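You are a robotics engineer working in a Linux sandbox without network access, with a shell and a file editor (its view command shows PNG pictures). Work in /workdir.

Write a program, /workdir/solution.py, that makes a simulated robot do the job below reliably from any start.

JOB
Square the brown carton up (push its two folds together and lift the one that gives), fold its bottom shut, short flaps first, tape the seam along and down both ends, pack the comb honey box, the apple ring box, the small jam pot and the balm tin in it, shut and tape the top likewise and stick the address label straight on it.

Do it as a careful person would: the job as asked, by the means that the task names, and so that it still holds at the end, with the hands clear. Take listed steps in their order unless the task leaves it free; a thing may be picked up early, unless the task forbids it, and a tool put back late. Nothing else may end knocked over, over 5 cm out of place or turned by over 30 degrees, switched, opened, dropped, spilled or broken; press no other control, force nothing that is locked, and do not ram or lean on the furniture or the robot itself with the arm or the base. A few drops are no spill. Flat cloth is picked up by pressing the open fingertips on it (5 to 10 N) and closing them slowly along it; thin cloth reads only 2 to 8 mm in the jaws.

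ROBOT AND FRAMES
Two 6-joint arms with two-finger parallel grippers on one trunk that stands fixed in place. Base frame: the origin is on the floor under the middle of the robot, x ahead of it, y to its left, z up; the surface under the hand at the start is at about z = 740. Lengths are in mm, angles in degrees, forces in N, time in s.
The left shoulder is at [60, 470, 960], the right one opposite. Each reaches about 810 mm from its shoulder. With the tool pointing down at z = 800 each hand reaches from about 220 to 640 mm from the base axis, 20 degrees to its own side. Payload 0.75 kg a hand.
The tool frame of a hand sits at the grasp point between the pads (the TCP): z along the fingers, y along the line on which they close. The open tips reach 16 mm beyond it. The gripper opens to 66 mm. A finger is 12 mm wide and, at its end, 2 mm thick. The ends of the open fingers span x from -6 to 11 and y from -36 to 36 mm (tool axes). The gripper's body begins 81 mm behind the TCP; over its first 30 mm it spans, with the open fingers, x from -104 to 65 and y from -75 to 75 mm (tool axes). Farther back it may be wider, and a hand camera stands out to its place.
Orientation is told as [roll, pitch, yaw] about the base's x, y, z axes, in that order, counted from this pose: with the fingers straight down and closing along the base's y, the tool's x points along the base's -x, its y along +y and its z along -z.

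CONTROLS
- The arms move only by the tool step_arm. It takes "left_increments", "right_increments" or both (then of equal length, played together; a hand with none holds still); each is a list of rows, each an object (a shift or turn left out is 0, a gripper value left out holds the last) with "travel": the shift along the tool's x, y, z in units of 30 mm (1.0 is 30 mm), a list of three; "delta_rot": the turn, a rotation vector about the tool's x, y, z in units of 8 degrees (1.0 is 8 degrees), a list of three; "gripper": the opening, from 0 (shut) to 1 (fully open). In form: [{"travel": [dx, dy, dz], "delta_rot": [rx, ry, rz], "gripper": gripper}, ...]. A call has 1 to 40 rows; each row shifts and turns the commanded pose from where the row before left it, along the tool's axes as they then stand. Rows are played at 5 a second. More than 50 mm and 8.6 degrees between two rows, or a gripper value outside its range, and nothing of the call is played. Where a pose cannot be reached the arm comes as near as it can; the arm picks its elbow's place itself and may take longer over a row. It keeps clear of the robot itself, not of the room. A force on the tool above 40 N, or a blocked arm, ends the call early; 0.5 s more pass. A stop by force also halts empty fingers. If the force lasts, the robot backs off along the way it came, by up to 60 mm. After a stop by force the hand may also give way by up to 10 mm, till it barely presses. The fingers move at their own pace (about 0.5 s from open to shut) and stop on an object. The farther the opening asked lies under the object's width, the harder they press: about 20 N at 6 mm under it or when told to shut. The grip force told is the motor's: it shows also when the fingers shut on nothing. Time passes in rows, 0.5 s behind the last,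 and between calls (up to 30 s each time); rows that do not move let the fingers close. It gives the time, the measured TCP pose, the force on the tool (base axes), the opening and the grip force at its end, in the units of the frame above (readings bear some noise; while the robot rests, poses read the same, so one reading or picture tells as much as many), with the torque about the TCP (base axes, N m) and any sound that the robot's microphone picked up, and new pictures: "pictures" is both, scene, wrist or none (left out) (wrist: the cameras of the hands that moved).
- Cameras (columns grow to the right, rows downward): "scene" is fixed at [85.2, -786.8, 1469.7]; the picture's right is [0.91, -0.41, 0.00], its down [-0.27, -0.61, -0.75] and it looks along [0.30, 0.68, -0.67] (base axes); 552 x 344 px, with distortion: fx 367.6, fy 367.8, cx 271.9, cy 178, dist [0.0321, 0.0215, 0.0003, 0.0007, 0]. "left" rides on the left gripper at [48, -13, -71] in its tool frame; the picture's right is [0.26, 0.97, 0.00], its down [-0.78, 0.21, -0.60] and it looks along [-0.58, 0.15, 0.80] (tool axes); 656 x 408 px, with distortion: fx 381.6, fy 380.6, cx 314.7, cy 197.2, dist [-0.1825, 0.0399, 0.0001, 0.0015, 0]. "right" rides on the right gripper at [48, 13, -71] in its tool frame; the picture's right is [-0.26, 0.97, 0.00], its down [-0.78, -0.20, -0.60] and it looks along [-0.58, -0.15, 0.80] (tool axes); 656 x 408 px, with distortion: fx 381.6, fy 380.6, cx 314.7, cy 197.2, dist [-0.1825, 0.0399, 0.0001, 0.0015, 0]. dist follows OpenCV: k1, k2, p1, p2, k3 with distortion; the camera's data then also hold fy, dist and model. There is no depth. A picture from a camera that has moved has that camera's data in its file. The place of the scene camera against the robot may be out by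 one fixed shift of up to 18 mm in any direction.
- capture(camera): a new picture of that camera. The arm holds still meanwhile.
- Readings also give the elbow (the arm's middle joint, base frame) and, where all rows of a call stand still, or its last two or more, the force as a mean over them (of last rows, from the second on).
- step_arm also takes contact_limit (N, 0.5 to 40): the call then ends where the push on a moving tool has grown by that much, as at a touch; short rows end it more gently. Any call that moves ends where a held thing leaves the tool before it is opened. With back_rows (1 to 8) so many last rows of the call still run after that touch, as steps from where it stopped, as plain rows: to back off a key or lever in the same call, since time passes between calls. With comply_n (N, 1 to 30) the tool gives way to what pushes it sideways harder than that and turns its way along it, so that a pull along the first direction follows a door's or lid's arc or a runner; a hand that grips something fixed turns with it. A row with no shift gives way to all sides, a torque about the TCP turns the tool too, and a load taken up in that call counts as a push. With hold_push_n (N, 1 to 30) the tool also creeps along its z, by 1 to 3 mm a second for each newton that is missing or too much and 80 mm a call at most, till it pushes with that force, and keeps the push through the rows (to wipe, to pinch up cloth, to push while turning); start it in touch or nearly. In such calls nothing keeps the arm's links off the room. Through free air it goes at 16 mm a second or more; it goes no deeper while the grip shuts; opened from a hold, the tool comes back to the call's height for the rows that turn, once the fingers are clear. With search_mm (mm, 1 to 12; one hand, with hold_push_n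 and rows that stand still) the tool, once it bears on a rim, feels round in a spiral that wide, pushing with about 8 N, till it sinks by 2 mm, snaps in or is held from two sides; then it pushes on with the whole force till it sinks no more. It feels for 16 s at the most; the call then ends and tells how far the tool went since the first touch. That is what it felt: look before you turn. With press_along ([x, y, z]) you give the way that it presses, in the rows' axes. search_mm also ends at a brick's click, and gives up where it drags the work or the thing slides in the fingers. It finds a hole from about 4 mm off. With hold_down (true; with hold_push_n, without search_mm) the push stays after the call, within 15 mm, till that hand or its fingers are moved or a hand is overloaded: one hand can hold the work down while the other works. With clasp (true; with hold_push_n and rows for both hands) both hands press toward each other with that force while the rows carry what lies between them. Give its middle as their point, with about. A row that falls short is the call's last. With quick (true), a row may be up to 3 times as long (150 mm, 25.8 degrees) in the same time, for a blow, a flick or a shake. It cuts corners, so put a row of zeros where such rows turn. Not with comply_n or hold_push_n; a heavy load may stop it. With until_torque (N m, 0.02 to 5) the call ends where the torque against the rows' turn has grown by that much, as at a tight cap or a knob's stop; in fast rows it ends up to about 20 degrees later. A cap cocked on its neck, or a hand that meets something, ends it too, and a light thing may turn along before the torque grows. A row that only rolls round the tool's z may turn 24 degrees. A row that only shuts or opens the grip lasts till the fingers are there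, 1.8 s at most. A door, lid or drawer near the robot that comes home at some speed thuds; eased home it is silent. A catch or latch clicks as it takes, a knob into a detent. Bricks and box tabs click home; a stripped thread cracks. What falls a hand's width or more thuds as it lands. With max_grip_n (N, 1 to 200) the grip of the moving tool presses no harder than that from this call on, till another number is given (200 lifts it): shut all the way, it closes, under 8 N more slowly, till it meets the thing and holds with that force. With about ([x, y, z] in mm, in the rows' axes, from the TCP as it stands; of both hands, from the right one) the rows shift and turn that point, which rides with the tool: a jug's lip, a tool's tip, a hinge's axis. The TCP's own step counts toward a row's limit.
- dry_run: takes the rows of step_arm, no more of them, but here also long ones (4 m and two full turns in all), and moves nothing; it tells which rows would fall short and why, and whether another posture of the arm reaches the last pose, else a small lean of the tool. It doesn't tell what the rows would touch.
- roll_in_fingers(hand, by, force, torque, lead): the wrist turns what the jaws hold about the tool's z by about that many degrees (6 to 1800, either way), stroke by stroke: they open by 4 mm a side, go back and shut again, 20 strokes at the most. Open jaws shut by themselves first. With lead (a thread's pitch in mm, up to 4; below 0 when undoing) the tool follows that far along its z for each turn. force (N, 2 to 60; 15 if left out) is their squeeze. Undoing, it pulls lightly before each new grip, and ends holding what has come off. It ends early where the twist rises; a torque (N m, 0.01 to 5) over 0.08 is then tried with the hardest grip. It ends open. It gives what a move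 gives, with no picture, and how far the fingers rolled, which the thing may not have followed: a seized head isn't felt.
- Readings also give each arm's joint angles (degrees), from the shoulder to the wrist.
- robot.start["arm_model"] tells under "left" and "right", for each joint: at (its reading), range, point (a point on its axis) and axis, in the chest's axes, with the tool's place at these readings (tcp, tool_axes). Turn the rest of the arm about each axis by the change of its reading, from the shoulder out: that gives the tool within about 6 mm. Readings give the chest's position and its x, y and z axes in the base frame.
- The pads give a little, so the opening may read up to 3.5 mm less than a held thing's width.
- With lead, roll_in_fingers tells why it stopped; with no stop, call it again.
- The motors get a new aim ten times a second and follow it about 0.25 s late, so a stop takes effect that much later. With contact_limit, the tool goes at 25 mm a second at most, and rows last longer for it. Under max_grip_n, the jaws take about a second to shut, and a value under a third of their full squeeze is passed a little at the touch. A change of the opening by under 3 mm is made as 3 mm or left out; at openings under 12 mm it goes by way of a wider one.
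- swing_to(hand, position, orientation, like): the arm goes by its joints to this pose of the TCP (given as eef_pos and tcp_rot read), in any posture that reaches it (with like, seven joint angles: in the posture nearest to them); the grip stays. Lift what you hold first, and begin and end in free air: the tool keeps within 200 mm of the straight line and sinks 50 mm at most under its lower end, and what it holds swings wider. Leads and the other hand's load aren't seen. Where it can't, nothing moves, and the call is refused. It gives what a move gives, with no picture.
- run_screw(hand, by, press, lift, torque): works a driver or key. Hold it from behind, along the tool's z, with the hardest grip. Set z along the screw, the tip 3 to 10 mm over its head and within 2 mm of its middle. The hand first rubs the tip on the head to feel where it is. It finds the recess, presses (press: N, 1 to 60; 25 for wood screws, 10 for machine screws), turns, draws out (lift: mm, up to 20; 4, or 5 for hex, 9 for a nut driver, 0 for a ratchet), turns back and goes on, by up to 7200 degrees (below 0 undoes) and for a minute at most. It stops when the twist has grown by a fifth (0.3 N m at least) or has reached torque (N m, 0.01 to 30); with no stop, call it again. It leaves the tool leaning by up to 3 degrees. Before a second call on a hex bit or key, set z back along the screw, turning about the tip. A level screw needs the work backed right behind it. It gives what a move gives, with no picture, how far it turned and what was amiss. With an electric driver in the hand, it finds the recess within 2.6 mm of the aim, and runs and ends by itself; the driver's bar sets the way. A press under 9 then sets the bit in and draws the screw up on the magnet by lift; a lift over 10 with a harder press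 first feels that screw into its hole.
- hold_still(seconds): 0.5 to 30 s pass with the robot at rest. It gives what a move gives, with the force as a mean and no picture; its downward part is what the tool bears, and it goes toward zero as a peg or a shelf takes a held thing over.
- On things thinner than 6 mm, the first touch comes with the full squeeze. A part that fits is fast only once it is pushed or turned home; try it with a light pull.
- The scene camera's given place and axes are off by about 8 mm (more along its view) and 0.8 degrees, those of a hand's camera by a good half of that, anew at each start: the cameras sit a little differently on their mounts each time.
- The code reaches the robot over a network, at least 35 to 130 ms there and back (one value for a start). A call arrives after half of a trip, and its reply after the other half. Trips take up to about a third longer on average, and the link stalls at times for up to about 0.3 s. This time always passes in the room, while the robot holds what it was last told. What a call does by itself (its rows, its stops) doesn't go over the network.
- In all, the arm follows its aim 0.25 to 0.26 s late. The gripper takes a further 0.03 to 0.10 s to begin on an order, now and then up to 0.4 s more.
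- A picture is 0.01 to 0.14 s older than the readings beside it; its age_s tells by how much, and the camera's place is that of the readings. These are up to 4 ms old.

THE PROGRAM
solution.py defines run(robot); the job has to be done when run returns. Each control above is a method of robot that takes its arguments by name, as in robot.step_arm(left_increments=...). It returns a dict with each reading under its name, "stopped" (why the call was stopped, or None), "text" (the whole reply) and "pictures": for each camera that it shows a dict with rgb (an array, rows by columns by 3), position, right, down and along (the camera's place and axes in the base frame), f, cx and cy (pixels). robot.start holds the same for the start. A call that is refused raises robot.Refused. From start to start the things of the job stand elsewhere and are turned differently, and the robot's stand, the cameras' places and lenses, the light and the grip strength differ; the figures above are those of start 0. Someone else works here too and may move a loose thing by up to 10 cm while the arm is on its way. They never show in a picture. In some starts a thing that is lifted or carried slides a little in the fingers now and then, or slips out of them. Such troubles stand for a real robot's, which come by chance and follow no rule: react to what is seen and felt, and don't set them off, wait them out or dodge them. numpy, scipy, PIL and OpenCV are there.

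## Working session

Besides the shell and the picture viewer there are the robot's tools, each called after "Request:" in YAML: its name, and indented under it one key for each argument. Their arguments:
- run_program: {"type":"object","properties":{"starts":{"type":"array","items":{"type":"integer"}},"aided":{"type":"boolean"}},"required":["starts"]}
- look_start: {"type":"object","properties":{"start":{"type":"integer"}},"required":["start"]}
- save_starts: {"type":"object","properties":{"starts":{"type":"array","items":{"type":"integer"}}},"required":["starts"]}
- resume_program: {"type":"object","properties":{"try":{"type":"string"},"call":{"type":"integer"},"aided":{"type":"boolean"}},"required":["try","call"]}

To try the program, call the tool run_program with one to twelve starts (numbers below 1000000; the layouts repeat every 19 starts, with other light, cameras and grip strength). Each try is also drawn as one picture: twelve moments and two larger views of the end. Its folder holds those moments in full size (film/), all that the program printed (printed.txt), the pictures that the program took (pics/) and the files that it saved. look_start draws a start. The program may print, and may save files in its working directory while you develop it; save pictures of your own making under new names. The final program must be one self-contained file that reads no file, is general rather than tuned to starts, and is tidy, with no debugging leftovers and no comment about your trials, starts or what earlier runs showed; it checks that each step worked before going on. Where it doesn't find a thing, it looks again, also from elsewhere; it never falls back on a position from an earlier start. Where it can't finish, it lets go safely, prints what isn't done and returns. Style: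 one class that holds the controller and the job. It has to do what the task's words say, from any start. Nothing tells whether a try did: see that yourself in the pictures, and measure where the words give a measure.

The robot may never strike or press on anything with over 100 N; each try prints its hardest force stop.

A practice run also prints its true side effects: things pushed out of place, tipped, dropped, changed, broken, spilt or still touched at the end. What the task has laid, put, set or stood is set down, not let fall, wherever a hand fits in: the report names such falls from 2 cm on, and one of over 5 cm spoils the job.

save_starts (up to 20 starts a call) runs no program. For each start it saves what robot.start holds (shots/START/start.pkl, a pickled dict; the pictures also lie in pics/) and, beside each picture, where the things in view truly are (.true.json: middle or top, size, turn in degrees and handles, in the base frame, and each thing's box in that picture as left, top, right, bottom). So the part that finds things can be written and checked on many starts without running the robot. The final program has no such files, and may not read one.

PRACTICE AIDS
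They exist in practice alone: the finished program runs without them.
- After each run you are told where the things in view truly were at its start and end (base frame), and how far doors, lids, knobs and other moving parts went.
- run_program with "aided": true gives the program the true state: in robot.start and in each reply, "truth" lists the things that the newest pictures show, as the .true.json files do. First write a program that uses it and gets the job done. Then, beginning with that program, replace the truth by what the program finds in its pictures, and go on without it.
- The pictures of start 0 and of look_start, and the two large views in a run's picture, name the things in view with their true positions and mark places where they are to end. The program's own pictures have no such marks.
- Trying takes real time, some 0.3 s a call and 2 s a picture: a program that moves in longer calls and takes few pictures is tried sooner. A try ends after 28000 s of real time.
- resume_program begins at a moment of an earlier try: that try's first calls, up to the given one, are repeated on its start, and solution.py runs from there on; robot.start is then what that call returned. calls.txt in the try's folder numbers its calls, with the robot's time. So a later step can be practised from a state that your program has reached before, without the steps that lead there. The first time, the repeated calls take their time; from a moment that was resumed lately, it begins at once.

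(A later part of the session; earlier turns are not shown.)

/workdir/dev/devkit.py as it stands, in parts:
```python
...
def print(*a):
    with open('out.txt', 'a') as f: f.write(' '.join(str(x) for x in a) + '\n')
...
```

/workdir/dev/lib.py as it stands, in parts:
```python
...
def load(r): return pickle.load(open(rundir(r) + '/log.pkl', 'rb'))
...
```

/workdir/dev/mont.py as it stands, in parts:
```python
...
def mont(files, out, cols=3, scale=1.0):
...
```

```bash
cd /workdir; cat src/c_camera.py src/d_fit.py src/e_survey.py
```

```text
    # ---------------------------------------------------------------- cameras

    @staticmethod
    def picture_axes(picture):
        u, _, vt = np.linalg.svd(np.column_stack([picture['right'], picture['down'], picture['along']]))
        return u @ vt

    def look(self, *names):
        """New shots from the named cameras, with the arms at rest."""
        hands = [name for name in names if name in HANDS]
        if hands:
            self.play({hand: [(self.goal[hand], None)] for hand in hands}, pictures='both' if 'scene' in names else 'wrist')
        else:
            self.reading.update(self.robot.capture(camera='scene'))
        return [self.shot(name) for name in names]

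    def shot(self, name):
        """The newest picture of a camera, with what is needed to place it."""
        return self.develop(name, self.reading['pictures'][name], {hand: self.read_joints(hand) for hand in HANDS},
                            {hand: self.opening(hand) for hand in HANDS})

    def develop(self, name, picture, joints, openings):
        """Take the lens distortion out of a picture and work out its colours."""
        height, width = picture['rgb'].shape[:2]
        size = (width, height) if name == 'scene' else (width + 100, height + 60)
        shot = SimpleNamespace(name=name, joints=joints, openings=openings, focal=picture['f'], middle=vec(*size) / 2,
                               given=(vec(*picture['position']), self.picture_axes(picture)))
        lens = np.array([[picture['f'], 0, picture['cx']], [0, picture['fy'], picture['cy']], [0, 0, 1]])
        pinhole = np.array([[shot.focal, 0, shot.middle[0]], [0, shot.focal, shot.middle[1]], [0, 0, 1]])
        columns, rows = cv2.initUndistortRectifyMap(lens, vec(*picture['dist']), None, pinhole, size, cv2.CV_32FC1)
        shot.inside = (columns > 1) & (columns < width - 2) & (rows > 1) & (rows < height - 2)
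        shot.raw = cv2.GaussianBlur(cv2.remap(picture['rgb'].astype(np.float32), columns, rows, cv2.INTER_LINEAR), (0, 0), .6)
        self.tint(self.place(shot))
        shot.seen = self.unhidden(shot)
        return shot

    def tint(self, shot):
        """Take the camera's colour cast out of a shot."""
        shot.rgb = shot.raw * self.balance[shot.name].astype(np.float32)
        red, green, blue = cv2.split(shot.rgb)
        shot.light = (red + green + blue) / 3
        shot.warm = (red - blue) / (red + blue + 20)
        shot.green = (2 * green - red - blue) / (2 * green + red + blue + 40)

    def balance_colours(self, shots):
        """Set a camera's gains so that the table, the bluest large area before the robot, always has the same hue."""
        grid = np.stack(np.meshgrid(np.arange(260, 560, 6.), np.arange(-550, 300, 6.), [TABLE]), axis=-1)[:, :, 0]
        colours = np.vstack([self.sample(shot.raw, self.project(shot, grid))[self.sample(shot.seen, self.project(shot, grid)) > .99]
                             for shot in shots])
        colours = colours[(colours.mean(axis=1) > 50) & (colours.max(axis=1) < 250)]
        if len(colours) > 300:
            colours = colours[np.argsort(colours[:, 0] / colours[:, 2])]
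            table = np.median(colours[len(colours) // 20:len(colours) // 3], axis=0)
            self.balance[shots[0].name] = np.clip(vec(.87, 1, 1.14) * table[1] / table, .85, 1.15)
        for shot in shots:
            self.tint(shot)

    def place(self, shot):
        """Give a shot its camera's true place."""
        error = self.mount_error[shot.name]
        if shot.name == 'scene':
            shot.eye, shot.axes = shot.given[0] + error[:3], turn(error[3:], 1) @ shot.given[1]
        else:
            position, axes = forward(shot.name, shot.joints[shot.name] + self.offset[shot.name])
            shot.eye = position + axes @ (self.mount[shot.name][0] + error[:3])
            shot.axes = axes @ turn(error[3:], 1) @ self.mount[shot.name][1]
        return shot

    @staticmethod
    def project(shot, points):
        local = (points - shot.eye) @ shot.axes
        return shot.middle + shot.focal * local[..., :2] / np.maximum(local[..., 2:], 5)

    @staticmethod
    def on_plane(shot, pixels, point, normal=Z):
        """Where the rays through these pixels meet a plane."""
        flat = (np.asarray(pixels, float) - shot.middle) / shot.focal
        rays = np.concatenate([flat, np.ones_like(flat[..., :1])], axis=-1) @ shot.axes.T
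        return shot.eye + rays * ((point - shot.eye) @ normal / (rays @ normal))[..., None]

    @staticmethod
    def sample(image, pixels):
        pixels = pixels.astype(np.float32)
        return cv2.remap(image.astype(np.float32), pixels[..., 0], pixels[..., 1], cv2.INTER_LINEAR)

    def outline(self, shot, solids):
        """The pixels that convex solids cover."""
        mask = np.zeros(shot.light.shape, np.uint8)
        for solid in solids:
            depth = (solid - shot.eye) @ shot.axes[:, 2] - 12
            front, behind = solid[depth > 0], solid[depth <= 0]
            if len(front):
                share = depth[depth > 0, None] / (depth[depth > 0, None] - depth[None, depth <= 0])
                cut = (front[:, None] + share[..., None] * (behind[None] - front[:, None])).reshape(-1, 3)
                pixels = self.project(shot, np.vstack([front, cut]))
                cv2.fillConvexPoly(mask, cv2.convexHull(np.round(pixels * 4).astype(np.int32)), 1, shift=2)
        return mask

    # ---------------------------------------------------------------- fitting shapes to pictures

    def hand_solids(self, hand, joints, opening):
        """The two fingers and the body of a gripper."""
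        position, axes = forward(hand, joints + self.offset[hand])
        finger = np.vstack([block((-3, 8), (0, 2), [18.5]), block((-26, 21), (0, 30), [-45]), block((-26, 21), (0, 30), [-66])])
        solids = [(finger + Y * opening / 2) * (1, side, 1) for side in (-1, 1)]
        solids += [block((-27, 27), (-76, 76), (-66, -100)), block((-104, 65), (-32, 32), (-70, -140)), block((-32, 32), (-32, 32), (-100, -240))]
        return [position + solid @ axes.T for solid in solids]

    def unhidden(self, shot, margin=9):
        """The pixels of a shot that no gripper covers."""
        solids = []
        for hand in HANDS:
            parts = self.hand_solids(hand, shot.joints[hand], shot.openings[hand])
            solids += parts[:2] if hand == shot.name else parts
        hidden = self.outline(shot, solids)
        return shot.inside & (cv2.distanceTransform(1 - hidden, cv2.DIST_L2, 3) > (3 if shot.name == 'scene' else margin))

    def rim_samples(self, shot, solids, spacing):
        """Spots along the joint outline of convex solids, as pairs of corners, shares between them and outward normals."""
        covered = self.outline(shot, solids)
        spots, base = [], 0
        for solid in solids:
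            pixels = self.project(shot, solid)
            depth = (solid - shot.eye) @ shot.axes[:, 2]
            ring = cv2.convexHull(pixels.astype(np.float32), returnPoints=False).ravel()
            for a, b in zip(ring, np.roll(ring, -1)):
                along = pixels[b] - pixels[a]
                length = np.linalg.norm(along)
                if length > 2 and min(depth[a], depth[b]) > 20:
                    count = int(min(length, 600) / spacing) + 1
                    spots += [(base + a, base + b, (i + .5) / count, along[1] / length, -along[0] / length) for i in range(count)]
            base += len(solid)
        spots = np.array(spots).reshape(-1, 5)
        if not len(spots):
            return spots
        outside = self.spot_pixels(shot, np.vstack(solids), spots) + 3.5 * spots[:, 3:]
        return spots[(self.sample(1 - covered, outside[None])[0] > .9)]

    def spot_pixels(self, shot, corners, spots):
        first, second = corners[spots[:, 0].astype(int)], corners[spots[:, 1].astype(int)]
        return self.project(shot, first + spots[:, 2:3] * (second - first))

    def match_rim(self, shot, solids, paint, reach, spacing=9.):
        """Find, along the normals of the outline, where the painted region truly ends."""
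        inner, outer, contrast = paint
        spots = self.rim_samples(shot, solids, spacing)
        if not len(spots):
            return spots, np.zeros((0, 2)), 0
        pixels = self.spot_pixels(shot, np.vstack(solids), spots)
        steps = np.arange(-reach - 4, reach + 4.1, .5)
        line = pixels[:, None] + steps[:, None] * spots[:, None, 3:]
        inner, outer, contrast, seen = (self.sample(image, line) for image in (inner, outer, contrast, shot.seen))

        def shifted(rows, by):
            return rows[:, 8 + by:rows.shape[1] - 8 + by]

        strength = np.abs(shifted(contrast, -2) - shifted(contrast, 2))
        fits = (shifted(inner, -7) > .5) & (shifted(outer, 7) > .5) & (np.minimum(shifted(seen, -8), shifted(seen, 8)) > .99)
        best = np.argmax(strength * fits * np.exp(-.5 * (steps[8:-8] / reach) ** 2), axis=1)
        index = np.arange(len(spots))
        best = np.clip(best, 1, strength.shape[1] - 2)
        before, peak, after = (strength[index, best + k] for k in (-1, 0, 1))
        found = steps[8:-8][best] + .5 * np.clip(.5 * (before - after) / np.minimum(before - 2 * peak + after, -1e-6), -1, 1)
        good = fits[index, best] & (peak > 6)
        return spots[good], (pixels + found[:, None] * spots[:, 3:])[good], int((seen[:, len(steps) // 2] > .99).sum())

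    def fit(self, shots, build, start, spread, paint, reaches=(20, 10, 5, 3), spacing=9.):
        """Adjust the numbers of a shape till its outline lies on the edges in the shots.

        build turns the numbers into solids; spread tells how far each may stray from start. Gives the numbers,
        the count of outline spots that agree and the count of those in view.
        """
        numbers, start, spread = np.array(start, float), np.array(start, float), np.array(spread, float)
        paints = [paint(shot) for shot in shots]
        agree = in_view = 0
        for reach in reaches:
            solids = build(numbers)
            matches = [self.match_rim(shot, solids, colours, reach, spacing) for shot, colours in zip(shots, paints)]
            in_view = sum(count for _, _, count in matches)

            def misses(values):
                corners = np.vstack(build(values))
                return np.concatenate([((self.spot_pixels(shot, corners, spots) - pixels) * spots[:, 3:]).sum(axis=1)
                                       for shot, (spots, pixels, _) in zip(shots, matches)])

            miss = misses(numbers)
            slopes = np.column_stack([(misses(numbers + .01 * nudge) - miss) / .01 for nudge in np.eye(len(numbers))])
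            step = np.zeros(len(numbers))
            for scale in (reach / 2, reach / 3, reach / 5, reach / 6, reach / 6):
                weight = 1 / (1 + ((miss + slopes @ step) / max(scale, .7)) ** 2) / max(2, reach / 2) ** 2
                step = -np.linalg.solve(slopes.T @ (slopes * weight[:, None]) + np.diag(spread ** -2),
                                        slopes.T @ (weight * miss) + (numbers - start) / spread ** 2)
            numbers += step
            agree = int((np.abs(miss + slopes @ step) < 2).sum())
        build(numbers)
        return numbers, agree, in_view

    # ---------------------------------------------------------------- the carton's shape

    @staticmethod
    def carton_solids(middle, axes, square=90., flaps=np.zeros((2, 4))):
        """Walls and flaps. The carton's x runs left to right, y bottom to top, z from its front wall to its back wall.

        flaps holds the bottom's and the top's angles in the order front, right, back, left.
        """
        side = WIDTH * vec(cos(square), 0, sin(square))
        left, right = -(LENGTH * X + side) / 2, (LENGTH * X - side) / 2
        ring = [left, right, right + side, left + side, left]
        solids = []
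        for wall, (a, b) in enumerate(zip(ring, ring[1:])):
            half, along = np.linalg.norm(b - a) / 2, unit(b - a)
            out = vec(along[2], 0, -along[0])
            height = 47. if wall % 2 else 51.
            centre = (a + b + CARD * out) / 2
            solids.append(centre + block((-half, half), (-height, height), (-CARD / 2, CARD / 2)) @ [along, Y, out])
            for end, angle in zip((-Y, Y), np.radians(flaps[:, wall])):
                away, face = end * np.cos(angle) - out * np.sin(angle), out * np.cos(angle) + end * np.sin(angle)
                solids.append(centre + height * end + block((3 - half, half - 3), (0, FLAP), (-CARD / 2, CARD / 2)) @ [along, away, face])
        return [middle + solid @ axes.T for solid in solids]

    def lying_carton(self, x, y, yaw, square=2., flaps=np.zeros((2, 4))):
        middle = vec(x, y, TABLE + 3.5) + turn(Z, yaw) @ vec(cos(square), 0, sin(square)) * WIDTH / 2
        return self.carton_solids(middle, turn(Z, yaw), square, flaps)

    @staticmethod
    def card_on_table(shot):
        return (shot.warm > .11) & (shot.warm < .55), shot.warm < -.07, shot.rgb[..., 0] - shot.rgb[..., 2]

    def find_flat_carton(self, shots):
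        """A rough place and turn of the flat carton: where the most card and the least table fall inside its outline."""
        xs, ys = np.arange(0, 900, 6.), np.arange(-800, 500, 6.)
        grid = np.stack(np.meshgrid(xs, ys, [TABLE + 10], indexing='ij'), axis=-1)[:, :, 0]
        votes, weights = 0., 0.
        for shot in shots:
            card, table, _ = self.card_on_table(shot)
            pixels = self.project(shot, grid)
            nearness = (400 / np.linalg.norm(grid - shot.eye, axis=2)) ** 2 * ((grid - shot.eye) @ shot.axes[:, 2] > 50)
            votes = votes + nearness * self.sample((card * 1. - table) * shot.seen, pixels)
            weights = weights + nearness * self.sample((card | table) * shot.seen, pixels)
        votes = (votes / (weights + .3)).astype(np.float32)
        cells = np.stack(np.meshgrid(*[np.arange(-50, 51) * 6.] * 2, indexing='ij'), axis=-1)
        best = -np.inf, None
        for yaw in range(-170, -9, 3):
            beyond = (np.abs(cells @ turn(Z, yaw)[:2, :2]) - ((LENGTH + WIDTH) / 2, 135)).max(axis=2)
            score = cv2.filter2D(votes, -1, ((beyond < 0) - .7 * ((beyond >= 0) & (beyond < 35))).astype(np.float32), borderType=cv2.BORDER_CONSTANT)
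            i, j = np.unravel_index(score.argmax(), score.shape)
            if score[i, j] > best[0]:
                best = score[i, j], vec(*(vec(xs[i], ys[j]) - turn(Z, yaw)[:2, 0] * WIDTH / 2), yaw)
        return best[1]

    def fit_mount(self, shots):
        """Place a hand camera on its gripper by the outline of the open fingers, which is the same in all its shots."""
        hand, fingers = shots[0].name, SimpleNamespace(**vars(shots[0]))
        fingers.light = np.sort([shot.raw.max(axis=2) for shot in shots], axis=0)[-2]
        rows, columns = np.indices(fingers.light.shape)
        fingers.seen = fingers.inside & (rows < 330) & (np.abs(columns - fingers.middle[0]) < 255)
        tip = np.vstack([block((-2, 7.9), (0, 1.8), [17]), block((-17.7, 16.9), (4.2, 20.5), [-27])]) + Y * OPEN / 2

        def build(error):
            fingers.eye, fingers.axes = self.mount[hand][0] + error[:3], turn(error[3:], 1) @ self.mount[hand][1]
            return [tip, tip * (1, -1, 1)]

        error, agree, in_view = self.fit([fingers], build, np.zeros(6), [5] * 3 + [.3] * 3,
                                         lambda shot: (shot.light < 125, shot.light > 135, shot.light), (45, 30, 18, 12, 8, 5, 3), 3.)
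        return (error, [.8] * 3 + [.4] * 3) if agree > .6 * in_view else (np.zeros(6), [4.] * 3 + [.4] * 3)

    def calibrate(self, shots):
        """Fit the joint offsets and camera mounts together with the flat carton. Gives its place, or None."""
        def build(numbers):
            for index, hand in enumerate(HANDS):
                self.offset[hand], self.mount_error[hand] = numbers[3 + 12 * index:][:12].reshape(2, 6).copy()
            self.mount_error['scene'] = numbers[27:].copy()
            for shot in shots:
                self.place(shot)
            return self.lying_carton(*numbers[:3])

        start, spread = [], [100, 100, 20]
        for name in self.balance:
            own = [shot for shot in shots if shot.name == name]
            self.balance_colours(own)
            if name in HANDS:
                self.mount_error[name], doubt = self.fit_mount(own)
                start += [0] * 6 + list(self.mount_error[name])
                spread += [2.] * 6 + doubt
        for shot in shots:
            shot.seen = self.unhidden(self.place(shot))
        start = np.r_[self.find_flat_carton(shots), start, np.zeros(6)]
        numbers, agree, in_view = self.fit(shots, build, start, spread + [12.] * 3 + [.8] * 3, self.card_on_table,
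                                           (60, 45, 30, 20, 12, 8, 5, 3, 3))
        self.quality = agree, in_view
        return numbers[:3] if agree > 400 and agree > .5 * in_view else None

    # ---------------------------------------------------------------- looking the table over

    def survey(self):
        """Look at the table from many sides. Gives the shots."""
        shots = []
        for index, (left, right) in enumerate(zip(SURVEY['left'], SURVEY['right'])):
            scene = index in (1, 7)
            self.move_joints(left, right, opening=OPEN, rest=2, pictures='both' if scene else 'wrist')
            shots += [self.shot(name) for name in HANDS + ('scene',) * scene]
        return shots
```

```bash
cd /workdir; cat dev/e7.py dev/e12.py dev/e15.py dev/fake.py dev/mont.py dev/o.sh; ls runs | tail -30
```

```text
def cs(a): return np.cos(np.radians(a))
def sn(a): return np.sin(np.radians(a))
def ending(s):
    s.move((s.goal_pose('left')[0] + vec(-10, 20, 30), None), (s.goal_pose('right')[0] + vec(0, -15, 50), None), speed=40, pictures='both'); s.robot.hold_still(seconds=3); s.look('left', 'right', 'scene'); s.mark('sq')
def square1(s, ll, rl, rz=2, tip=False):
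    s.show = 'C'; c = vec(*s.flat[:2], TABLE); u, v, _ = turn(Z, s.flat[2]).T
    def L(uu, z, lean=ll):
        R = frame(-Z * cs(lean) + u * sn(lean), x=u); return c + u * uu + Z * z - R @ vec(8, 0, 17), R, 50
    def R_(uu, z, lean=rl):
        R = frame(-Z * cs(lean) - u * sn(lean), x=-u); return c + u * uu + Z * z - R @ vec(8, 0, 17), R, 50
    lz = 1 if ll < 30 else 4
    s.go(L(-128, 150), R_(300, 150), opening=50)
    s.move(L(-128, 25), R_(300, 25), rest=1); s.settle(*HANDS)
    s.move(L(-128, lz), R_(300, rz), speed=40); s.settle(*HANDS, tolerance=1)
    s.move(L(-110, lz), R_(276, rz), speed=20, pictures='both')
    for a in (6, 12, 18, 24, 32, 45, 60, 75, 90, 100):
        k = max(0, 1 - a / 60)
        if not s.move(L(-118 + 8 * k, lz), R_(120 + 170 * cs(a) + 3.6 * sn(a) - 14 * k, 170 * sn(a) - 6 + rz - (8 * (1 - k) if tip else 0), rl * k + 5 * (1 - k)), speed=40, pictures='both' if a in (12, 24, 45, 100) else 'none'): break
    ending(s)
def square2(s):
    s.show = 'Cb'; c = vec(*s.flat[:2], TABLE); u, v, _ = turn(Z, s.flat[2]).T
    def L(vv, z, lean=40):
        d = unit(v * .7 + u * .7); R = frame(-Z * cs(lean) + d * sn(lean), x=v - u)
        return c + u * 25 + v * vv + Z * z - R @ vec(8, 0, 17.5), R, 0
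    def R_(uu, z, lean):
        R = frame(-Z * cs(lean) - u * sn(lean), x=-u); return c + u * uu + Z * z - R @ vec(8, 0, 17), R, 50
    s.go(L(-150, 120), R_(300, 150, 35), opening=0)
    s.move(L(-150, 25), R_(300, 25, 35), rest=1); s.settle(*HANDS)
    s.move(L(-146, 6), R_(300, 2, 35), speed=30, rest=1); s.settle('left', tolerance=1); s.look('left', 'scene')
    s.move(L(-128, 6), speed=20, pictures='both')
    s.move(L(-128, -8), speed=20, pictures='both')
    s.move(None, R_(282, 1, 35), speed=20)
    for a in (6, 12, 20, 30, 45, 60, 75, 90, 100):
        if not s.move(None, R_(120 + 164 * cs(a) + 6 * sn(a), 164 * sn(a) - 4, 35 - a / 4), speed=50, pictures='both' if a in (12, 30, 60, 100) else 'none'): break
    ending(s)
def gun(s, lean, press):
    s.show = 'GC'; p, G = s.tpose('red tape gun'); R = frame(-Z, x=-G[:, 0]); g = p + G @ vec(-42, -17, 0); g[2] = 762
    c = vec(*s.flat[:2], TABLE); u, v, _ = turn(Z, s.flat[2]).T
    RL = frame(-Z * cs(30) + u * sn(30), x=-u)
    s.go((c - u * 90 + Z * 120, RL), (g + Z * 130, R), opening=50); s.move((c - u * 90 + Z * 14, RL), (g + Z * 55, R), speed=60, rest=1); s.settle('right'); s.move(None, (g, R), speed=60)
    s.move(None, (g, R, 0), rest=4); tp, tR = s.pose('right'); P = turn(Y, 37); Gt = P @ tR.T @ G; rt = P @ tR.T @ (p + G @ vec(141.5, -50.5, 0) - tp)
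    s.move(None, (g + Z * 130, R), speed=60); s.move(None, (g + Z * 220, R))
    def at(roller, th, t=-u):
        back = Z * cs(th) + t * sn(th); Gw = frame(np.cross(Z, t), x=-back); R = Gw @ Gt.T; return roller - R @ rt, R
    def rep():
        tp, tR = s.pose('right'); t = s.T['red tape gun']; print('   gun in tool', tR.T @ (s.true(t['centre']) - tp), tR.T @ (s.true(t['handles'][0]) - tp), 'model', rt + Gt @ vec(-141.5, 50.5, 0), rt + Gt @ vec(-230.5, 33.5, 0), [k for k in s.T if 'tape' in k])
    s.go(None, at(c + u * 260 + Z * 110, lean)); s.look('left', 'scene'); rep(); s.mark('gun')
    s.move(None, at(c + u * 260 + Z * 40, lean), speed=60); s.move(None, at(c + u * 260 + Z * (25 - press), lean), speed=20, pictures='both'); rep()
    s.move(None, at(c + u * 200 + Z * (25 - press), lean), speed=40); s.look('left', 'scene'); rep()
    s.move(None, at(c + u * 110 + Z * (25 - press), lean), speed=40); s.look('left', 'scene'); rep()
    s.move(None, at(c + u * 110 + Z * (25 - press), -30), spin=20); s.look('left', 'scene'); rep()
    s.move(None, at(c + u * 110 + Z * (25 - press), -55), spin=20); s.look('left', 'scene'); rep()
    s.move(None, at(c + u * 100 + Z * 90, -30), speed=40); s.look('left', 'scene'); rep()
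def exp(s):
    s.begin(); k = startno()
    if k == 5: square1(s, 12.5, 10)
    if k == 24: square1(s, 19.5, 3.5)
    if k == 62: square1(s, 42, 3.5)
    if k == 81: square1(s, 42, 40, 10, True)
    if k == 100: square2(s)
    if k == 43: gun(s, 20, 8)
def standup(s):
    s.tthings(); s.show = ''; s.quiet = True; s.look('right', 'scene'); m, R, sq, fl = s.pc(); u, v, w = R.T
    s.move((s.goal_pose('left')[0] + vec(0, 120, 120), None))
    hinge = m + w * (85 * sin(sq) + 2) - v * 51
    def at(hinge, v, pitch, back=0, op=None):
        z = v * cos(pitch) - Z * sin(pitch); return hinge - z * (73 + back), frame(z, x=np.cross(v, Z)), op
    def app(back, op): Rt = at(hinge, v, 30)[1]; return hinge - v * 73 - Rt[:, 2] * back, Rt, op
    ug, wg, _ = turn(Z, -68).T; mid = vec(340, -190, 876); goal = mid + Z * 51 + wg * 87
    p, Rt, _ = app(70, 66); s.go(None, (p + Z * 70, Rt), opening=66); s.move(None, app(60, 66)); s.move(None, [app(0, 66), app(0, 30), at(hinge, v, 30, 0, 20)], speed=60); s.move(None, at(hinge, v, 30, 0, 0), rest=3)
    s.move(None, [at(hinge + Z * 50, v, 40), at(hinge + Z * 110, v, 55), at(goal + Z * 60, wg, 90)], speed=60, spin=20, pictures='both'); s.pc()
    s.move(None, at(goal, wg, 90), speed=40, pictures='both'); m, R, sq, fl = s.pc()
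    if fake(): sq = 70
    u, w = ug, wg
    def Rr(a, splay=0, op=None, up=0):   # right hand on the back flap
        c = mid + Z * 51 + (w * (85 * sin(a) + 2) + u * (85 * cos(a) - 30)) if 0 else back(a); z = -Z * cos(splay) - w * sin(splay); return c - z * (73 + up), frame(z, x=u), op
    def shift(a): return u * 170 * cos(a) + w * 170 * sin(a)
    def back(a): return goal + .5 * (shift(a) - shift(90)) * 0 + w * 0 + u * (170 * cos(a) - 170 * cos(sq)) * (.5 if a < 90 else 1) + u * (85 * cos(sq) * (a >= 90))
    def Lf(a, splay=0, op=None, up=0):
        c = back(a) + u * 85 * cos(sq0) - shift(a) - 4 * w - u * 65; z = -Z * cos(splay) + w * sin(splay); Rt = frame(z * cos(48) + u * sin(48), x=z)
        return c - z * 77 - Rt[:, 2] * up, Rt, op
    sq0 = 65.4
    s.go(Lf(sq, 0, 40, 70), None, opening=40); s.move(Lf(sq, 0, 40), None, speed=60); s.move(Lf(sq, 0, 0), None, rest=3, pictures='both'); s.pc()
    def both(l): return [Lf(*x) for x in l], [Rr(*x) for x in l]
    s.move(*both([(a,) for a in np.linspace(sq, 135, 8)[1:]]), speed=60, rest=10, pictures='both'); s.pc()
    s.move(*both([(a,) for a in np.linspace(135, 90, 5)[1:]]), speed=80, pictures='both'); s.pc()
    s.move(*both([(90, 14)]), spin=25, pictures='both'); s.pc()
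    s.move(*both([(90, 14, 50), (90, 10, 50), (90, 5, 50), (90, 0, 50, 50)]), spin=25, pictures='both'); s.pc(); s.mark('square')
    if fake(): s.tc = lambda: (mid, np.column_stack([u, -Z, w]), 90, fl)
def shorts(s):
    m, R, sq, fl = s.pc(); u, w = R[:, 0], R[:, 2]; s.quiet = False
    n = u * sin(sq) - w * cos(sq)
    def P(sg, phi, rho, off=0, op=60):
        h = m + sg * (120 * u + 2 * n) + Z * 47; i = -sg * n; lean = np.interp(phi, [0, 80, 130], [50, 45, 33 if sg < 0 else 5]); phi = min(phi, 132) if sg < 0 else phi
        Rt = frame(i * sin(lean) - Z * cos(lean), x=-i)
        return tip(h + rho * (i * sin(phi) + Z * cos(phi)) + (2 + off) * (Z * sin(phi) - i * cos(phi)), Rt, op, (3 + 5 * np.clip((phi - 40) / 20, -1, 1), 0, 17))
    def both(*a): return P(-1, *a), P(1, *a)
    def arc(a, b, off=0): return [list(x) for x in zip(*[both(p, np.interp(p, [60, 150], [65, 40]), off) for p in np.linspace(a, b, 7)])]
    L, Rr = both(0, 65, 25); s.go((L[0] + Z * 60 - u * 20, L[1]), (Rr[0] + Z * 70, Rr[1]), opening=60); s.move(L, Rr); a = 0
    for amax in (45, 90, 120, 145):
        s.move(*arc(a, amax), speed=50, pictures='both'); s.pc()
        a = max(0, amax - 85); s.move(*arc(amax, a, 3), speed=70, rest=5, pictures='both'); s.pc()
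    s.move(*[(s.goal_pose(h)[0] + Z * 60, None) for h in HANDS], pictures='both'); s.pc(); s.mark('shorts')
def exp(s):
    standup(s); shorts(s)
def shortp(m, u, sg, phi, press, op=60):
    h = m + sg * 122 * u + Z * 47; i = -sg * u; pitch = np.interp(phi, [50, 90], [-5, 42])
    back = np.interp(phi, [30, 55], [27, 0]); rho = np.interp(phi, [55, 85], [85, 55])
    z = turn(Z, -22 if sg < 0 else 0) @ i * cos(pitch) - Z * sin(pitch); slope = np.interp(phi, [45, 55], [16, 90 - phi]); Rt = frame(z, x=i * sin(slope) - Z * cos(slope))
    return tip(h + rho * (i * sin(phi) + Z * cos(phi)) + 2 * (Z * sin(phi) - i * cos(phi)) - Z * press, Rt, op, (8 + back * .203, 0, 17 - back))
def fold(hinge, i, heading, phi, press=0, pitch1=44):
    k = np.clip((phi - 50) / 35, 0, 1); n = Z * cos(22) - i * sin(22)
    d = unit(heading - Z * (heading @ n) / n[2]); R0 = frame(d, x=-n) @ turn(Y, 11.5)
    R1 = frame(heading * cos(pitch1) - Z * sin(pitch1), x=-Z); Rt = R0 @ turn(turn_vector(R0.T @ R1), k)
    back = np.interp(phi, [40, 60], [22, 0]); rho = np.interp(phi, [50, 75], [85, 65])
    return tip(hinge + rho * (i * sin(phi) + Z * cos(phi)) + 2 * (Z * sin(phi) - i * cos(phi)) - Z * press, Rt, 0, (8 + back * .203, 0, 17 - back))
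def shorts(s):
    s.look('left', 'right', 'scene'); m, R, sq, fl = s.pc(); u, w = R[:, 0], R[:, 2]; s.quiet = True; s.show = 'Cb'
    def both(*a): return shortp(m, u, -1, *a), shortp(m, u, 1, *a)
    for h, p in zip(HANDS, both(0, -35)): s.travel(h, *p)
    s.move(*both(0, -5)); s.move(*[list(x) for x in zip(*[both(p, np.interp(p, [40, 60], [7, 4])) for p in (0, 8, 16, 25, 40, 50, 60, 75, 90)])], speed=50, pictures='both')
    s.move(None, [shortp(m, u, 1, p, 0) for p in (75, 60, 45)] + [shortp(m, u, 1, 40, -50)], pictures='both'); s.pc(); s.mark('half')
def hold(s):
    m, R, sq, fl = s.pc(); u, w = R[:, 0], R[:, 2]; top = m + Z * 49
    if fake(): s.things['carton'] = s.carton_solids(m, R, 90, np.array([[0, 45, 0, 90], [0] * 4]))
    def H(uu, h, tilt, lam=12):
        Rt = frame(-Z * cos(lam) + w * sin(lam), x=-w); Rt = turn(w, -tilt if np.cross(w, Z) @ u > 0 else tilt) @ Rt
        Rt = turn(np.cross(Z, u), tilt) @ frame(-Z * cos(lam) + w * sin(lam), x=-w)
        return tip(top + u * uu + w * 0 + Z * h, Rt, 66, (3, 34 * np.sign(Rt[:, 1] @ u), 17))
    why(s, left=s.goal_pose('left'), right=H(22, -22, 15))
    s.travel('right', *H(74, 90, 15)); s.move(None, H(74, 60, 15)); s.move(None, [H(64, 35, 15), H(54, 5, 15), H(52, -12, 15)], speed=50, pictures='both')
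    s.move(None, H(36, -14, 15), speed=30, pictures='both'); s.move(None, [H(24, -18, 15), H(24, -26, 15)], speed=30, pictures='both')
    s.move([shortp(m, u, -1, 90, -25)], speed=50, pictures='both'); s.move((s.goal_pose('left')[0] - u * 70 + Z * 20, None)); s.pc(); s.mark('held')
    F = lambda *a: fold(m + 87 * w + Z * 51 - u * 95, -w, turn(Z, -22) @ u, *a)
    why(s, left=F(48, 8), right=H(22, -22, 15)); s.travel('left', *F(0, -35)); s.move(F(0, -5))
    for phi in (8, 20, 35, 48): s.move(F(phi, 8), speed=40, pictures='both')
    s.move(None, [H(24, 30, 15), (H(24, 150, 15)[0] - w * 20 + u * 40, H(24, 150, 15)[1])], speed=60, pictures='both')
    s.move([F(x, 6) for x in (60, 75, 90)], speed=40, pictures='both'); s.mark('back')
def exp(s):
    shorts(s); hold(s)
"""kinematic dry run of solution.py: python3 fake.py runglob call"""
import sys, os, pickle, glob, numpy as np, cv2, runpy, shutil
from core import *
d = sorted(glob.glob('/workdir/runs/' + sys.argv[1]))[0]; D = pickle.load(open(d + '/log.pkl', 'rb')); L = [l for l in D['log'] if l['n'] == int(sys.argv[2])][0]
k = d.split('start')[-1]; w = f'/tmp/fake_start{k}'; shutil.rmtree(w, ignore_errors=True); os.makedirs(w); os.chdir(w)
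pics = {x['args'][0]: x['args'][1] for x in pickle.load(open('/workdir/runs/011_start24/log.pkl', 'rb'))['shots']}
for x in D['shots']:
    if x['n'] <= L['n'] or x['args'][0] not in pics: pics[x['args'][0]] = x['args'][1]
class Robot:
    class Refused(Exception): pass
    def __init__(s):
        s.r = dict(L['rep']); s.r['pictures'] = pics; s.r['text'] = ''; s.r['stopped'] = None; s.start = dict(s.r)
        s.P = {h: (vec(*s.r[h + '_eef_pos']), Rotation.from_euler('xyz', s.r[h + '_tcp_rot'], degrees=True).as_matrix() @ TOOL_DOWN) for h in HANDS}
        if 'aim' in L: s.P = dict(L['aim'])
    def out(s):
        for h in HANDS:
            q = inverse(h, *s.P[h], vec(*s.r[h + '_joint angles'])[[0, 1, 3, 4, 5, 6]]); q = q - CartonJob.lead(h, q, 0); p, R = forward(h, q)
            s.r[h + '_eef_pos'] = p.tolist(); s.r[h + '_tcp_rot'] = Rotation.from_matrix(R @ TOOL_DOWN).as_euler('xyz', degrees=True).tolist(); s.r[h + '_joint angles'] = list(np.insert(q, 2, 0))
        return dict(s.r)
    def step_arm(s, **kw):
        for h in HANDS:
            for row in kw.get(h + '_increments', []):
                p, R = s.P[h]; s.P[h] = p + R @ vec(*row['travel']) * 30, R @ turn(vec(*row['delta_rot']), 8)
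                if 'gripper' in row: s.r[h + '_grip_width'] = row['gripper'] * 66
        s.r['clock'] += .5 + .2 * max(len(kw.get(h + '_increments', [])) for h in HANDS); return s.out()
    def swing_to(s, hand, position, orientation, like=None):
        s.P[hand] = vec(*position), Rotation.from_euler('xyz', orientation, degrees=True).as_matrix() @ TOOL_DOWN; return s.out()
    def __getattr__(s, n): return lambda **kw: s.out()
runpy.run_path('/workdir/solution.py')['run'](Robot())
print(''.join(l[:200] for l in open('out.txt') if not l.startswith('#') or '-v' in sys.argv))
import sys
from PIL import Image, ImageDraw
def mont(files, out, cols=3, scale=1.0):
    ims=[Image.open(f).convert('RGB') for f in files]
    W=int(max(i.size[0] for i in ims)*scale); H=int(max(i.size[1] for i in ims)*scale)
    o=Image.new('RGB',(W*cols,H*((len(ims)+cols-1)//cols)))
    for j,(im,f) in enumerate(zip(ims,files)):
        im=im.resize((int(im.size[0]*scale),int(im.size[1]*scale)),Image.LANCZOS)
        ImageDraw.Draw(im).text((3,3),f.split('/')[-1],fill=(255,255,0))
        o.paste(im,((j%cols)*W,(j//cols)*H))
    o.save(out)
if __name__=='__main__':
    mont(sys.argv[4:], sys.argv[1], int(sys.argv[2]), float(sys.argv[3]))
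#!/bin/bash
# print out.txt of the newest run(s)
n=$(ls /workdir/runs | tail -1 | cut -c1-3); for d in /workdir/runs/${1:-$n}_*; do echo "-- $d"; cut -c1-${W:-200} $d/out.txt; done
009_start0
009_start1
009_start2
009_start3
009_start4
009_start5
009_start6
009_start7
009_start8
009_start9
010_start24
010_start43
010_start5
011_start100
011_start24
011_start43
011_start5
011_start62
011_start81
012_start24
013_start43
014_start43
015_start24
016_start24
017_start24
018_start24
019_start24
020_start24
021_start24
022_start24
```

View /workdir/start0/pics/000_scene.png

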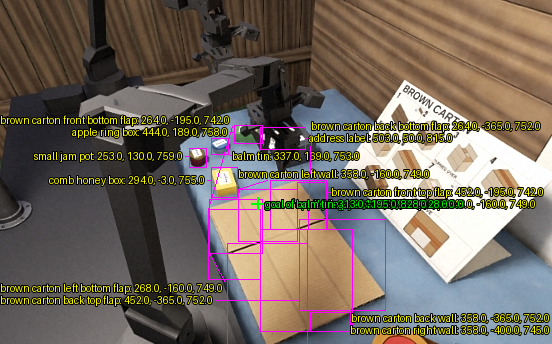

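```bash
cd /workdir; dev/o.sh; ls runs/022_start24 v pics | head -100; cat shots/0/pics/000_scene.true.json | python3 -c "
import json,sys
d=json.load(sys.stdin)
for t in (d if isinstance(d,list) else d.get('things',d)): print(t)
" | cut -c1-330
```

```text
-- /workdir/runs/022_start24
#53 135s L[223 -135 1038] e[-1 0 1] F[2 -15 2] g50 R[411 -132 1051] e[0 0 1] F[3 2 -2] g50
   carton [ 344. -191.  876.] yaw -66.2 v [0.0, -0.0, -1.0] sq 83.3 flaps(f r b l) [[-1, 0, -1, 0], [1, 1, 0, 0]]
#57 152s L[320 -125 954] e[3 -3 16] F[-2 5 6] g59 R[377 -256 950] e[3 3 11] F[0 -2 7] g59 C[334 -146 876] y-72 t0 W87 b[l76 r60 f-3 b-1]
#58 155s R[373 -256 1049] e[1 0 -2] F[-2 1 -6] g60 C[329 -140 876] y-71 t0 W88 b[l82 r32 f-1 b-1]
   carton [ 329. -140.  876.] yaw -70.7 v [0.0, -0.0, -1.0] sq 88.5 flaps(f r b l) [[-1, 32, -1, 82], [0, 1, 0, 0]]
== mark half at call 58
   carton [ 329. -140.  876.] yaw -70.7 v [0.0, -0.0, -1.0] sq 88.5 flaps(f r b l) [[-1, 32, -1, 82], [0, 1, 0, 0]]
{'left': {'q': [60, 36, 72, 39, 33, -53], 'stand': 138, 'carton': (-7, -4)}, 'right': {'q': [48, 7, 109, 10, 46, 25], 'stand': 159, 'carton': (-3, -15)}, 'apart': (-10, (12, 9))}
#62 166s R[346 -155 992] e[0 0 0] F[0 0 2] g66 C[338 -138 876] y-71 t0 W88 b[l87 r60 f-1 b-1] STOP stopped in row 11 (right hand): the force on the tool passed its limit at 40 N (the readings are from
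#64 170s R[349 -152 989] e[0 0 1] F[-1 -1 0] g66 C[343 -137 876] y-73 t0 W88 b[l90 r62 f-1 b-1] STOP stopped in row 10 (right hand): the force on the tool passed its limit at 40 N (the readings are fr
#66 173s R[353 -151 982] e[0 0 0] F[0 0 1] g65 C[349 -138 876] y-76 t0 W88 b[l96 r66 f-1 b-1] STOP stopped in row 10 (right hand): the force on the tool passed its limit at 40 N (the readings are from
#67 176s L[327 -59 968] e[19 10 0] F[4 -9 -2] g60 C[349 -137 876] y-77 t0 W88 b[l63 r66 f-1 b-1]
   carton [ 349. -137.  876.] yaw -76.6 v [0.0, -0.0, -1.0] sq 87.6 flaps(f r b l) [[-1, 66, -1, 55], [-1, 1, 2, 0]]
== mark held at call 68
{'left': {'q': [47, 29, 102, 118, 59, -118], 'stand': 162, 'carton': (23, 34)}, 'right': {'q': [48, 7, 109, 10, 46, 25], 'stand': 159, 'carton': (-10, -18)}, 'apart': (33, (0, 6))}
#71 183s L[401 -15 1027] e[27 15 12] F[7 -1 12] g0 C[348 -138 876] y-77 t0 W87 b[l55 r64 f-1 b-0]
#72 185s L[376 -25 1024] e[18 11 13] F[5 -3 0] g0 C[336 -147 876] y-76 t0 W88 b[l55 r54 f-1 b1]
#73 186s L[357 -32 1010] e[18 11 9] F[6 -5 0] g0 C[336 -146 876] y-76 t0 W88 b[l55 r54 f-1 b1]
#74 188s L[344 -27 994] e[19 11 6] F[4 -6 0] g0 C[336 -146 876] y-76 t0 W88 b[l55 r54 f-1 b1]
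#75 192s R[322 -181 1100] e[0 -1 -1] F[-1 1 -6] g66 C[337 -147 876] y-76 t0 W88 b[l55 r36 f-1 b1]
#76 195s L[340 -27 946] e[21 9 6] F[-5 8 6] g0 C[338 -147 876] y-76 t0 W88 b[l64 r36 f-1 b1]
== mark back at call 76
pics:

runs/022_start24:
c000_left.jpg
c000_right.jpg
c000_scene.jpg
c053_left.jpg
c053_right.jpg
c053_scene.jpg
c057_left.jpg
c057_right.jpg
c057_scene.jpg
c058_right.jpg
c058_scene.jpg
c061_right.jpg
c061_scene.jpg
c063_right.jpg
c063_scene.jpg
c065_right.jpg
c065_scene.jpg
c067_left.jpg
c067_scene.jpg
c071_left.jpg
c071_scene.jpg
c072_left.jpg
c072_scene.jpg
c073_left.jpg
c073_scene.jpg
c074_left.jpg
c074_scene.jpg
c075_right.jpg
c075_scene.jpg
c076_left.jpg
c076_scene.jpg
calls.txt
film
film.png
log.pkl
out.txt
pics
printed.txt
solution.py

v:
all0.png
all1.png
m.png
m2.png
m3.png
n.png
s.png
s0.png
{'name': 'brown carton', 'centre': [358.0, -195.0, 742.0], 'size': [240.0, 101.0, 4.0], 'yaw': -90.0, 'tilt': 0, 'foot_top_z': [740.0, 743.0]}
{'name': 'comb honey box', 'centre': [294.0, -3.0, 755.0], 'size': [85.0, 56.0, 30.0], 'yaw': -97.0, 'tilt': 0, 'foot_top_z': [740.0, 770.0], 'box': [211, 167, 237, 197]}
{'name': 'brown carton inside', 'top': [313.0, -195.0, 828.0], 'size': [228.0, 158.0], 'yaw': -90.0}
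{'name': 'apple ring box', 'centre': [444.0, 189.0, 758.0], 'size': [88.0, 52.0, 36.0], 'yaw': 153.0, 'tilt': 0, 'foot_top_z': [740.0, 776.0], 'box': [234, 125, 262, 143]}
{'name': 'small jam pot', 'centre': [253.0, 130.0, 759.0], 'size': [48.0, 48.0, 39.0], 'yaw': -90.0, 'tilt': 0, 'foot_top_z': [740.0, 779.0], 'box': [189, 148, 206, 167]}
{'name': 'balm tin', 'centre': [337.0, 169.0, 753.0], 'size': [54.0, 54.0, 26.0], 'yaw': -168.0, 'tilt': 0, 'foot_top_z': [740.0, 766.0], 'box': [211, 138, 228, 154]}
{'name': 'address label', 'centre': [503.0, 50.0, 815.0], 'size': [76.0, 114.0, 0.0], 'yaw': -90.0, 'tilt': 0, 'foot_top_z': [814.0, 816.0], 'box': [260, 127, 305, 149]}
{'name': 'brown carton left wall', 'centre': [358.0, -160.0, 749.0], 'moves': 'turns', 'axis': [-1.0, 0.0, 0.0], 'pivot': [358.0, -245.0, 750.0], 'now': 2.0, 'shut_open': [90.0, 0.0], 'box': [238, 189, 297, 241]}
{'name': 'brown carton left bottom flap', 'centre': [268.0, -160.0, 749.0], 'handles': [[233.0, -187.0, 750.0]], 'moves': 'turns', 'axis': [0.0, -1.0, 0.03], 'pivot': [311.0, -160.0, 749.0], 'now': 0.0, 'shut_open': [90.0, 0.0], 'box': [209, 199, 262, 253]}
{'name': 'brown carton front bottom flap', 'centre': [264.0, -195.0, 742.0], 'handles': [[229.0, -156.0, 742.0]], 'moves': 'turns', 'axis': [0.0, 1.0, 0.0], 'pivot': [307.0, -195.0, 742.0], 'now': 0.0, 'shut_open': [90.0, 0.0], 'box': [208, 209, 260, 279]}
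{'name': 'brown carton left top flap', 'centre': [448.0, -160.0, 749.0], 'handles': [[483.0, -160.0, 749.0]], 'moves': 'turns', 'axis': [0.0, 1.0, -0.03], 'pivot': [405.0, -160.0, 749.0], 'now': 0.0, 'shut_open': [90.0, 0.0], 'box': [270, 180, 326, 229]}
{'name': 'brown carton front top flap', 'centre': [452.0, -195.0, 742.0], 'handles': [[487.0, -195.0, 742.0]], 'moves': 'turns', 'axis': [0.0, -1.0, 0.0], 'pivot': [409.0, -195.0, 742.0], 'now': 0.0, 'shut_open': [90.0, 0.0], 'box': [297, 182, 327, 229]}
{'name': 'brown carton back wall', 'centre': [358.0, -365.0, 752.0], 'moves': 'turns', 'axis': [-1.0, 0.0, 0.0], 'pivot': [358.0, -485.0, 750.0], 'now': 178.0, 'shut_open': [90.0, 0.0], 'box': [260, 229, 352, 331]}
{'name': 'brown carton back bottom flap', 'centre': [264.0, -365.0, 752.0], 'handles': [[229.0, -404.0, 752.0]], 'moves': 'turns', 'axis': [0.0, -1.0, 0.0], 'pivot': [307.0, -365.0, 752.0], 'now': 0.0, 'shut_open': [90.0, 0.0], 'box': [227, 243, 307, 348]}
{'name': 'brown carton back top flap', 'centre': [452.0, -365.0, 752.0], 'handles': [[487.0, -365.0, 752.0]], 'moves': 'turns', 'axis': [0.0, 1.0, 0.0], 'pivot': [409.0, -365.0, 752.0], 'now': 0.0, 'shut_open': [90.0, 0.0], 'box': [299, 219, 385, 310]}
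{'name': 'brown carton right wall', 'centre': [358.0, -400.0, 745.0], 'moves': 'turns', 'axis': [-1.0, 0.0, 0.0], 'pivot': [358.0, -315.0, 743.0], 'now': 2.0, 'shut_open': [90.0, 0.0], 'box': [310, 312, 350, 331]}
```

```bash
cd /workdir; ls runs/009_start0 runs/009_start5 | head -60; ls runs/ | head -30; cat runs/022_start24/printed.txt | tail -20; ls shots shots/0/pics
```

```text
runs/009_start0:
c000_left.jpg
c000_right.jpg
c000_scene.jpg
c003_left.jpg
c003_right.jpg
c004_left.jpg
c004_right.jpg
c004_scene.jpg
c005_left.jpg
c005_right.jpg
c006_left.jpg
c006_right.jpg
c007_left.jpg
c007_right.jpg
c008_left.jpg
c008_right.jpg
c009_left.jpg
c009_right.jpg
c010_left.jpg
c010_right.jpg
c010_scene.jpg
calls.txt
film
film.png
log.pkl
out.txt
pics
printed.txt
solution.py

runs/009_start5:
c000_left.jpg
c000_right.jpg
c000_scene.jpg
c003_left.jpg
c003_right.jpg
c004_left.jpg
c004_right.jpg
c004_scene.jpg
c005_left.jpg
c005_right.jpg
c006_left.jpg
c006_right.jpg
c007_left.jpg
c007_right.jpg
c008_left.jpg
c008_right.jpg
c009_left.jpg
c009_right.jpg
c010_left.jpg
c010_right.jpg
c010_scene.jpg
calls.txt
film
film.png
log.pkl
out.txt
pics
printed.txt
002_start15
003_start5
004_start5
005_start24
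005_start43
005_start5
006_start24
006_start43
006_start5
007_start24
007_start43
007_start5
008_start24
008_start43
008_start5
008_start9
009_start0
009_start1
009_start2
009_start3
009_start4
009_start5
009_start6
009_start7
009_start8
009_start9
010_start24
010_start43
010_start5
011_start100
shots:
0
1
10
11
12
13
14
15
16
17
18
2
3
4
5
6
7
8
9

shots/0/pics:
000_left.json
000_left.png
000_left.true.json
000_right.json
000_right.png
000_right.true.json
000_scene.json
000_scene.png
000_scene.true.json
```

View /workdir/runs/022_start24/film.png

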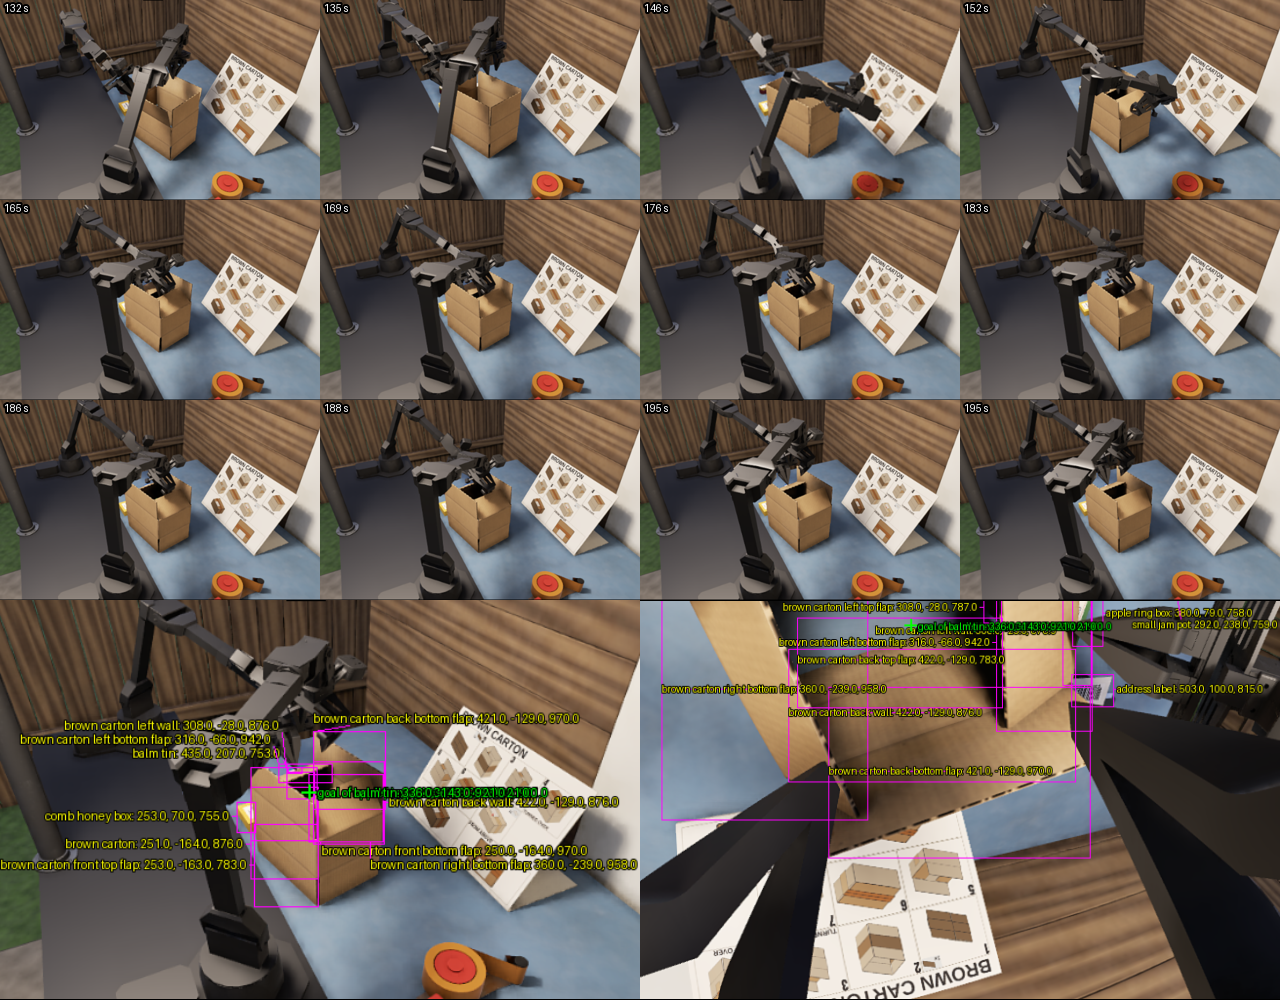

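```bash
cd /workdir; python3 - <<'E'
import sys; sys.path.insert(0,'dev')
from mont import mont
import glob
mont(sorted(glob.glob('runs/009_start5/c0*_left.jpg'))+sorted(glob.glob('runs/009_start5/c0*_right.jpg')),'v/m.png',5,.45)
E
grep -l . runs/00[1-8]*/out.txt | head -30; ls runs/00[3-8]*/*.jpg | wc -l
```

```text
runs/006_start24/out.txt
runs/006_start43/out.txt
runs/006_start5/out.txt
runs/007_start24/out.txt
runs/007_start43/out.txt
runs/007_start5/out.txt
runs/008_start24/out.txt
runs/008_start43/out.txt
runs/008_start5/out.txt
runs/008_start9/out.txt
0ls: cannot access 'runs/00[3-8]*/*.jpg': No such file or directory
```

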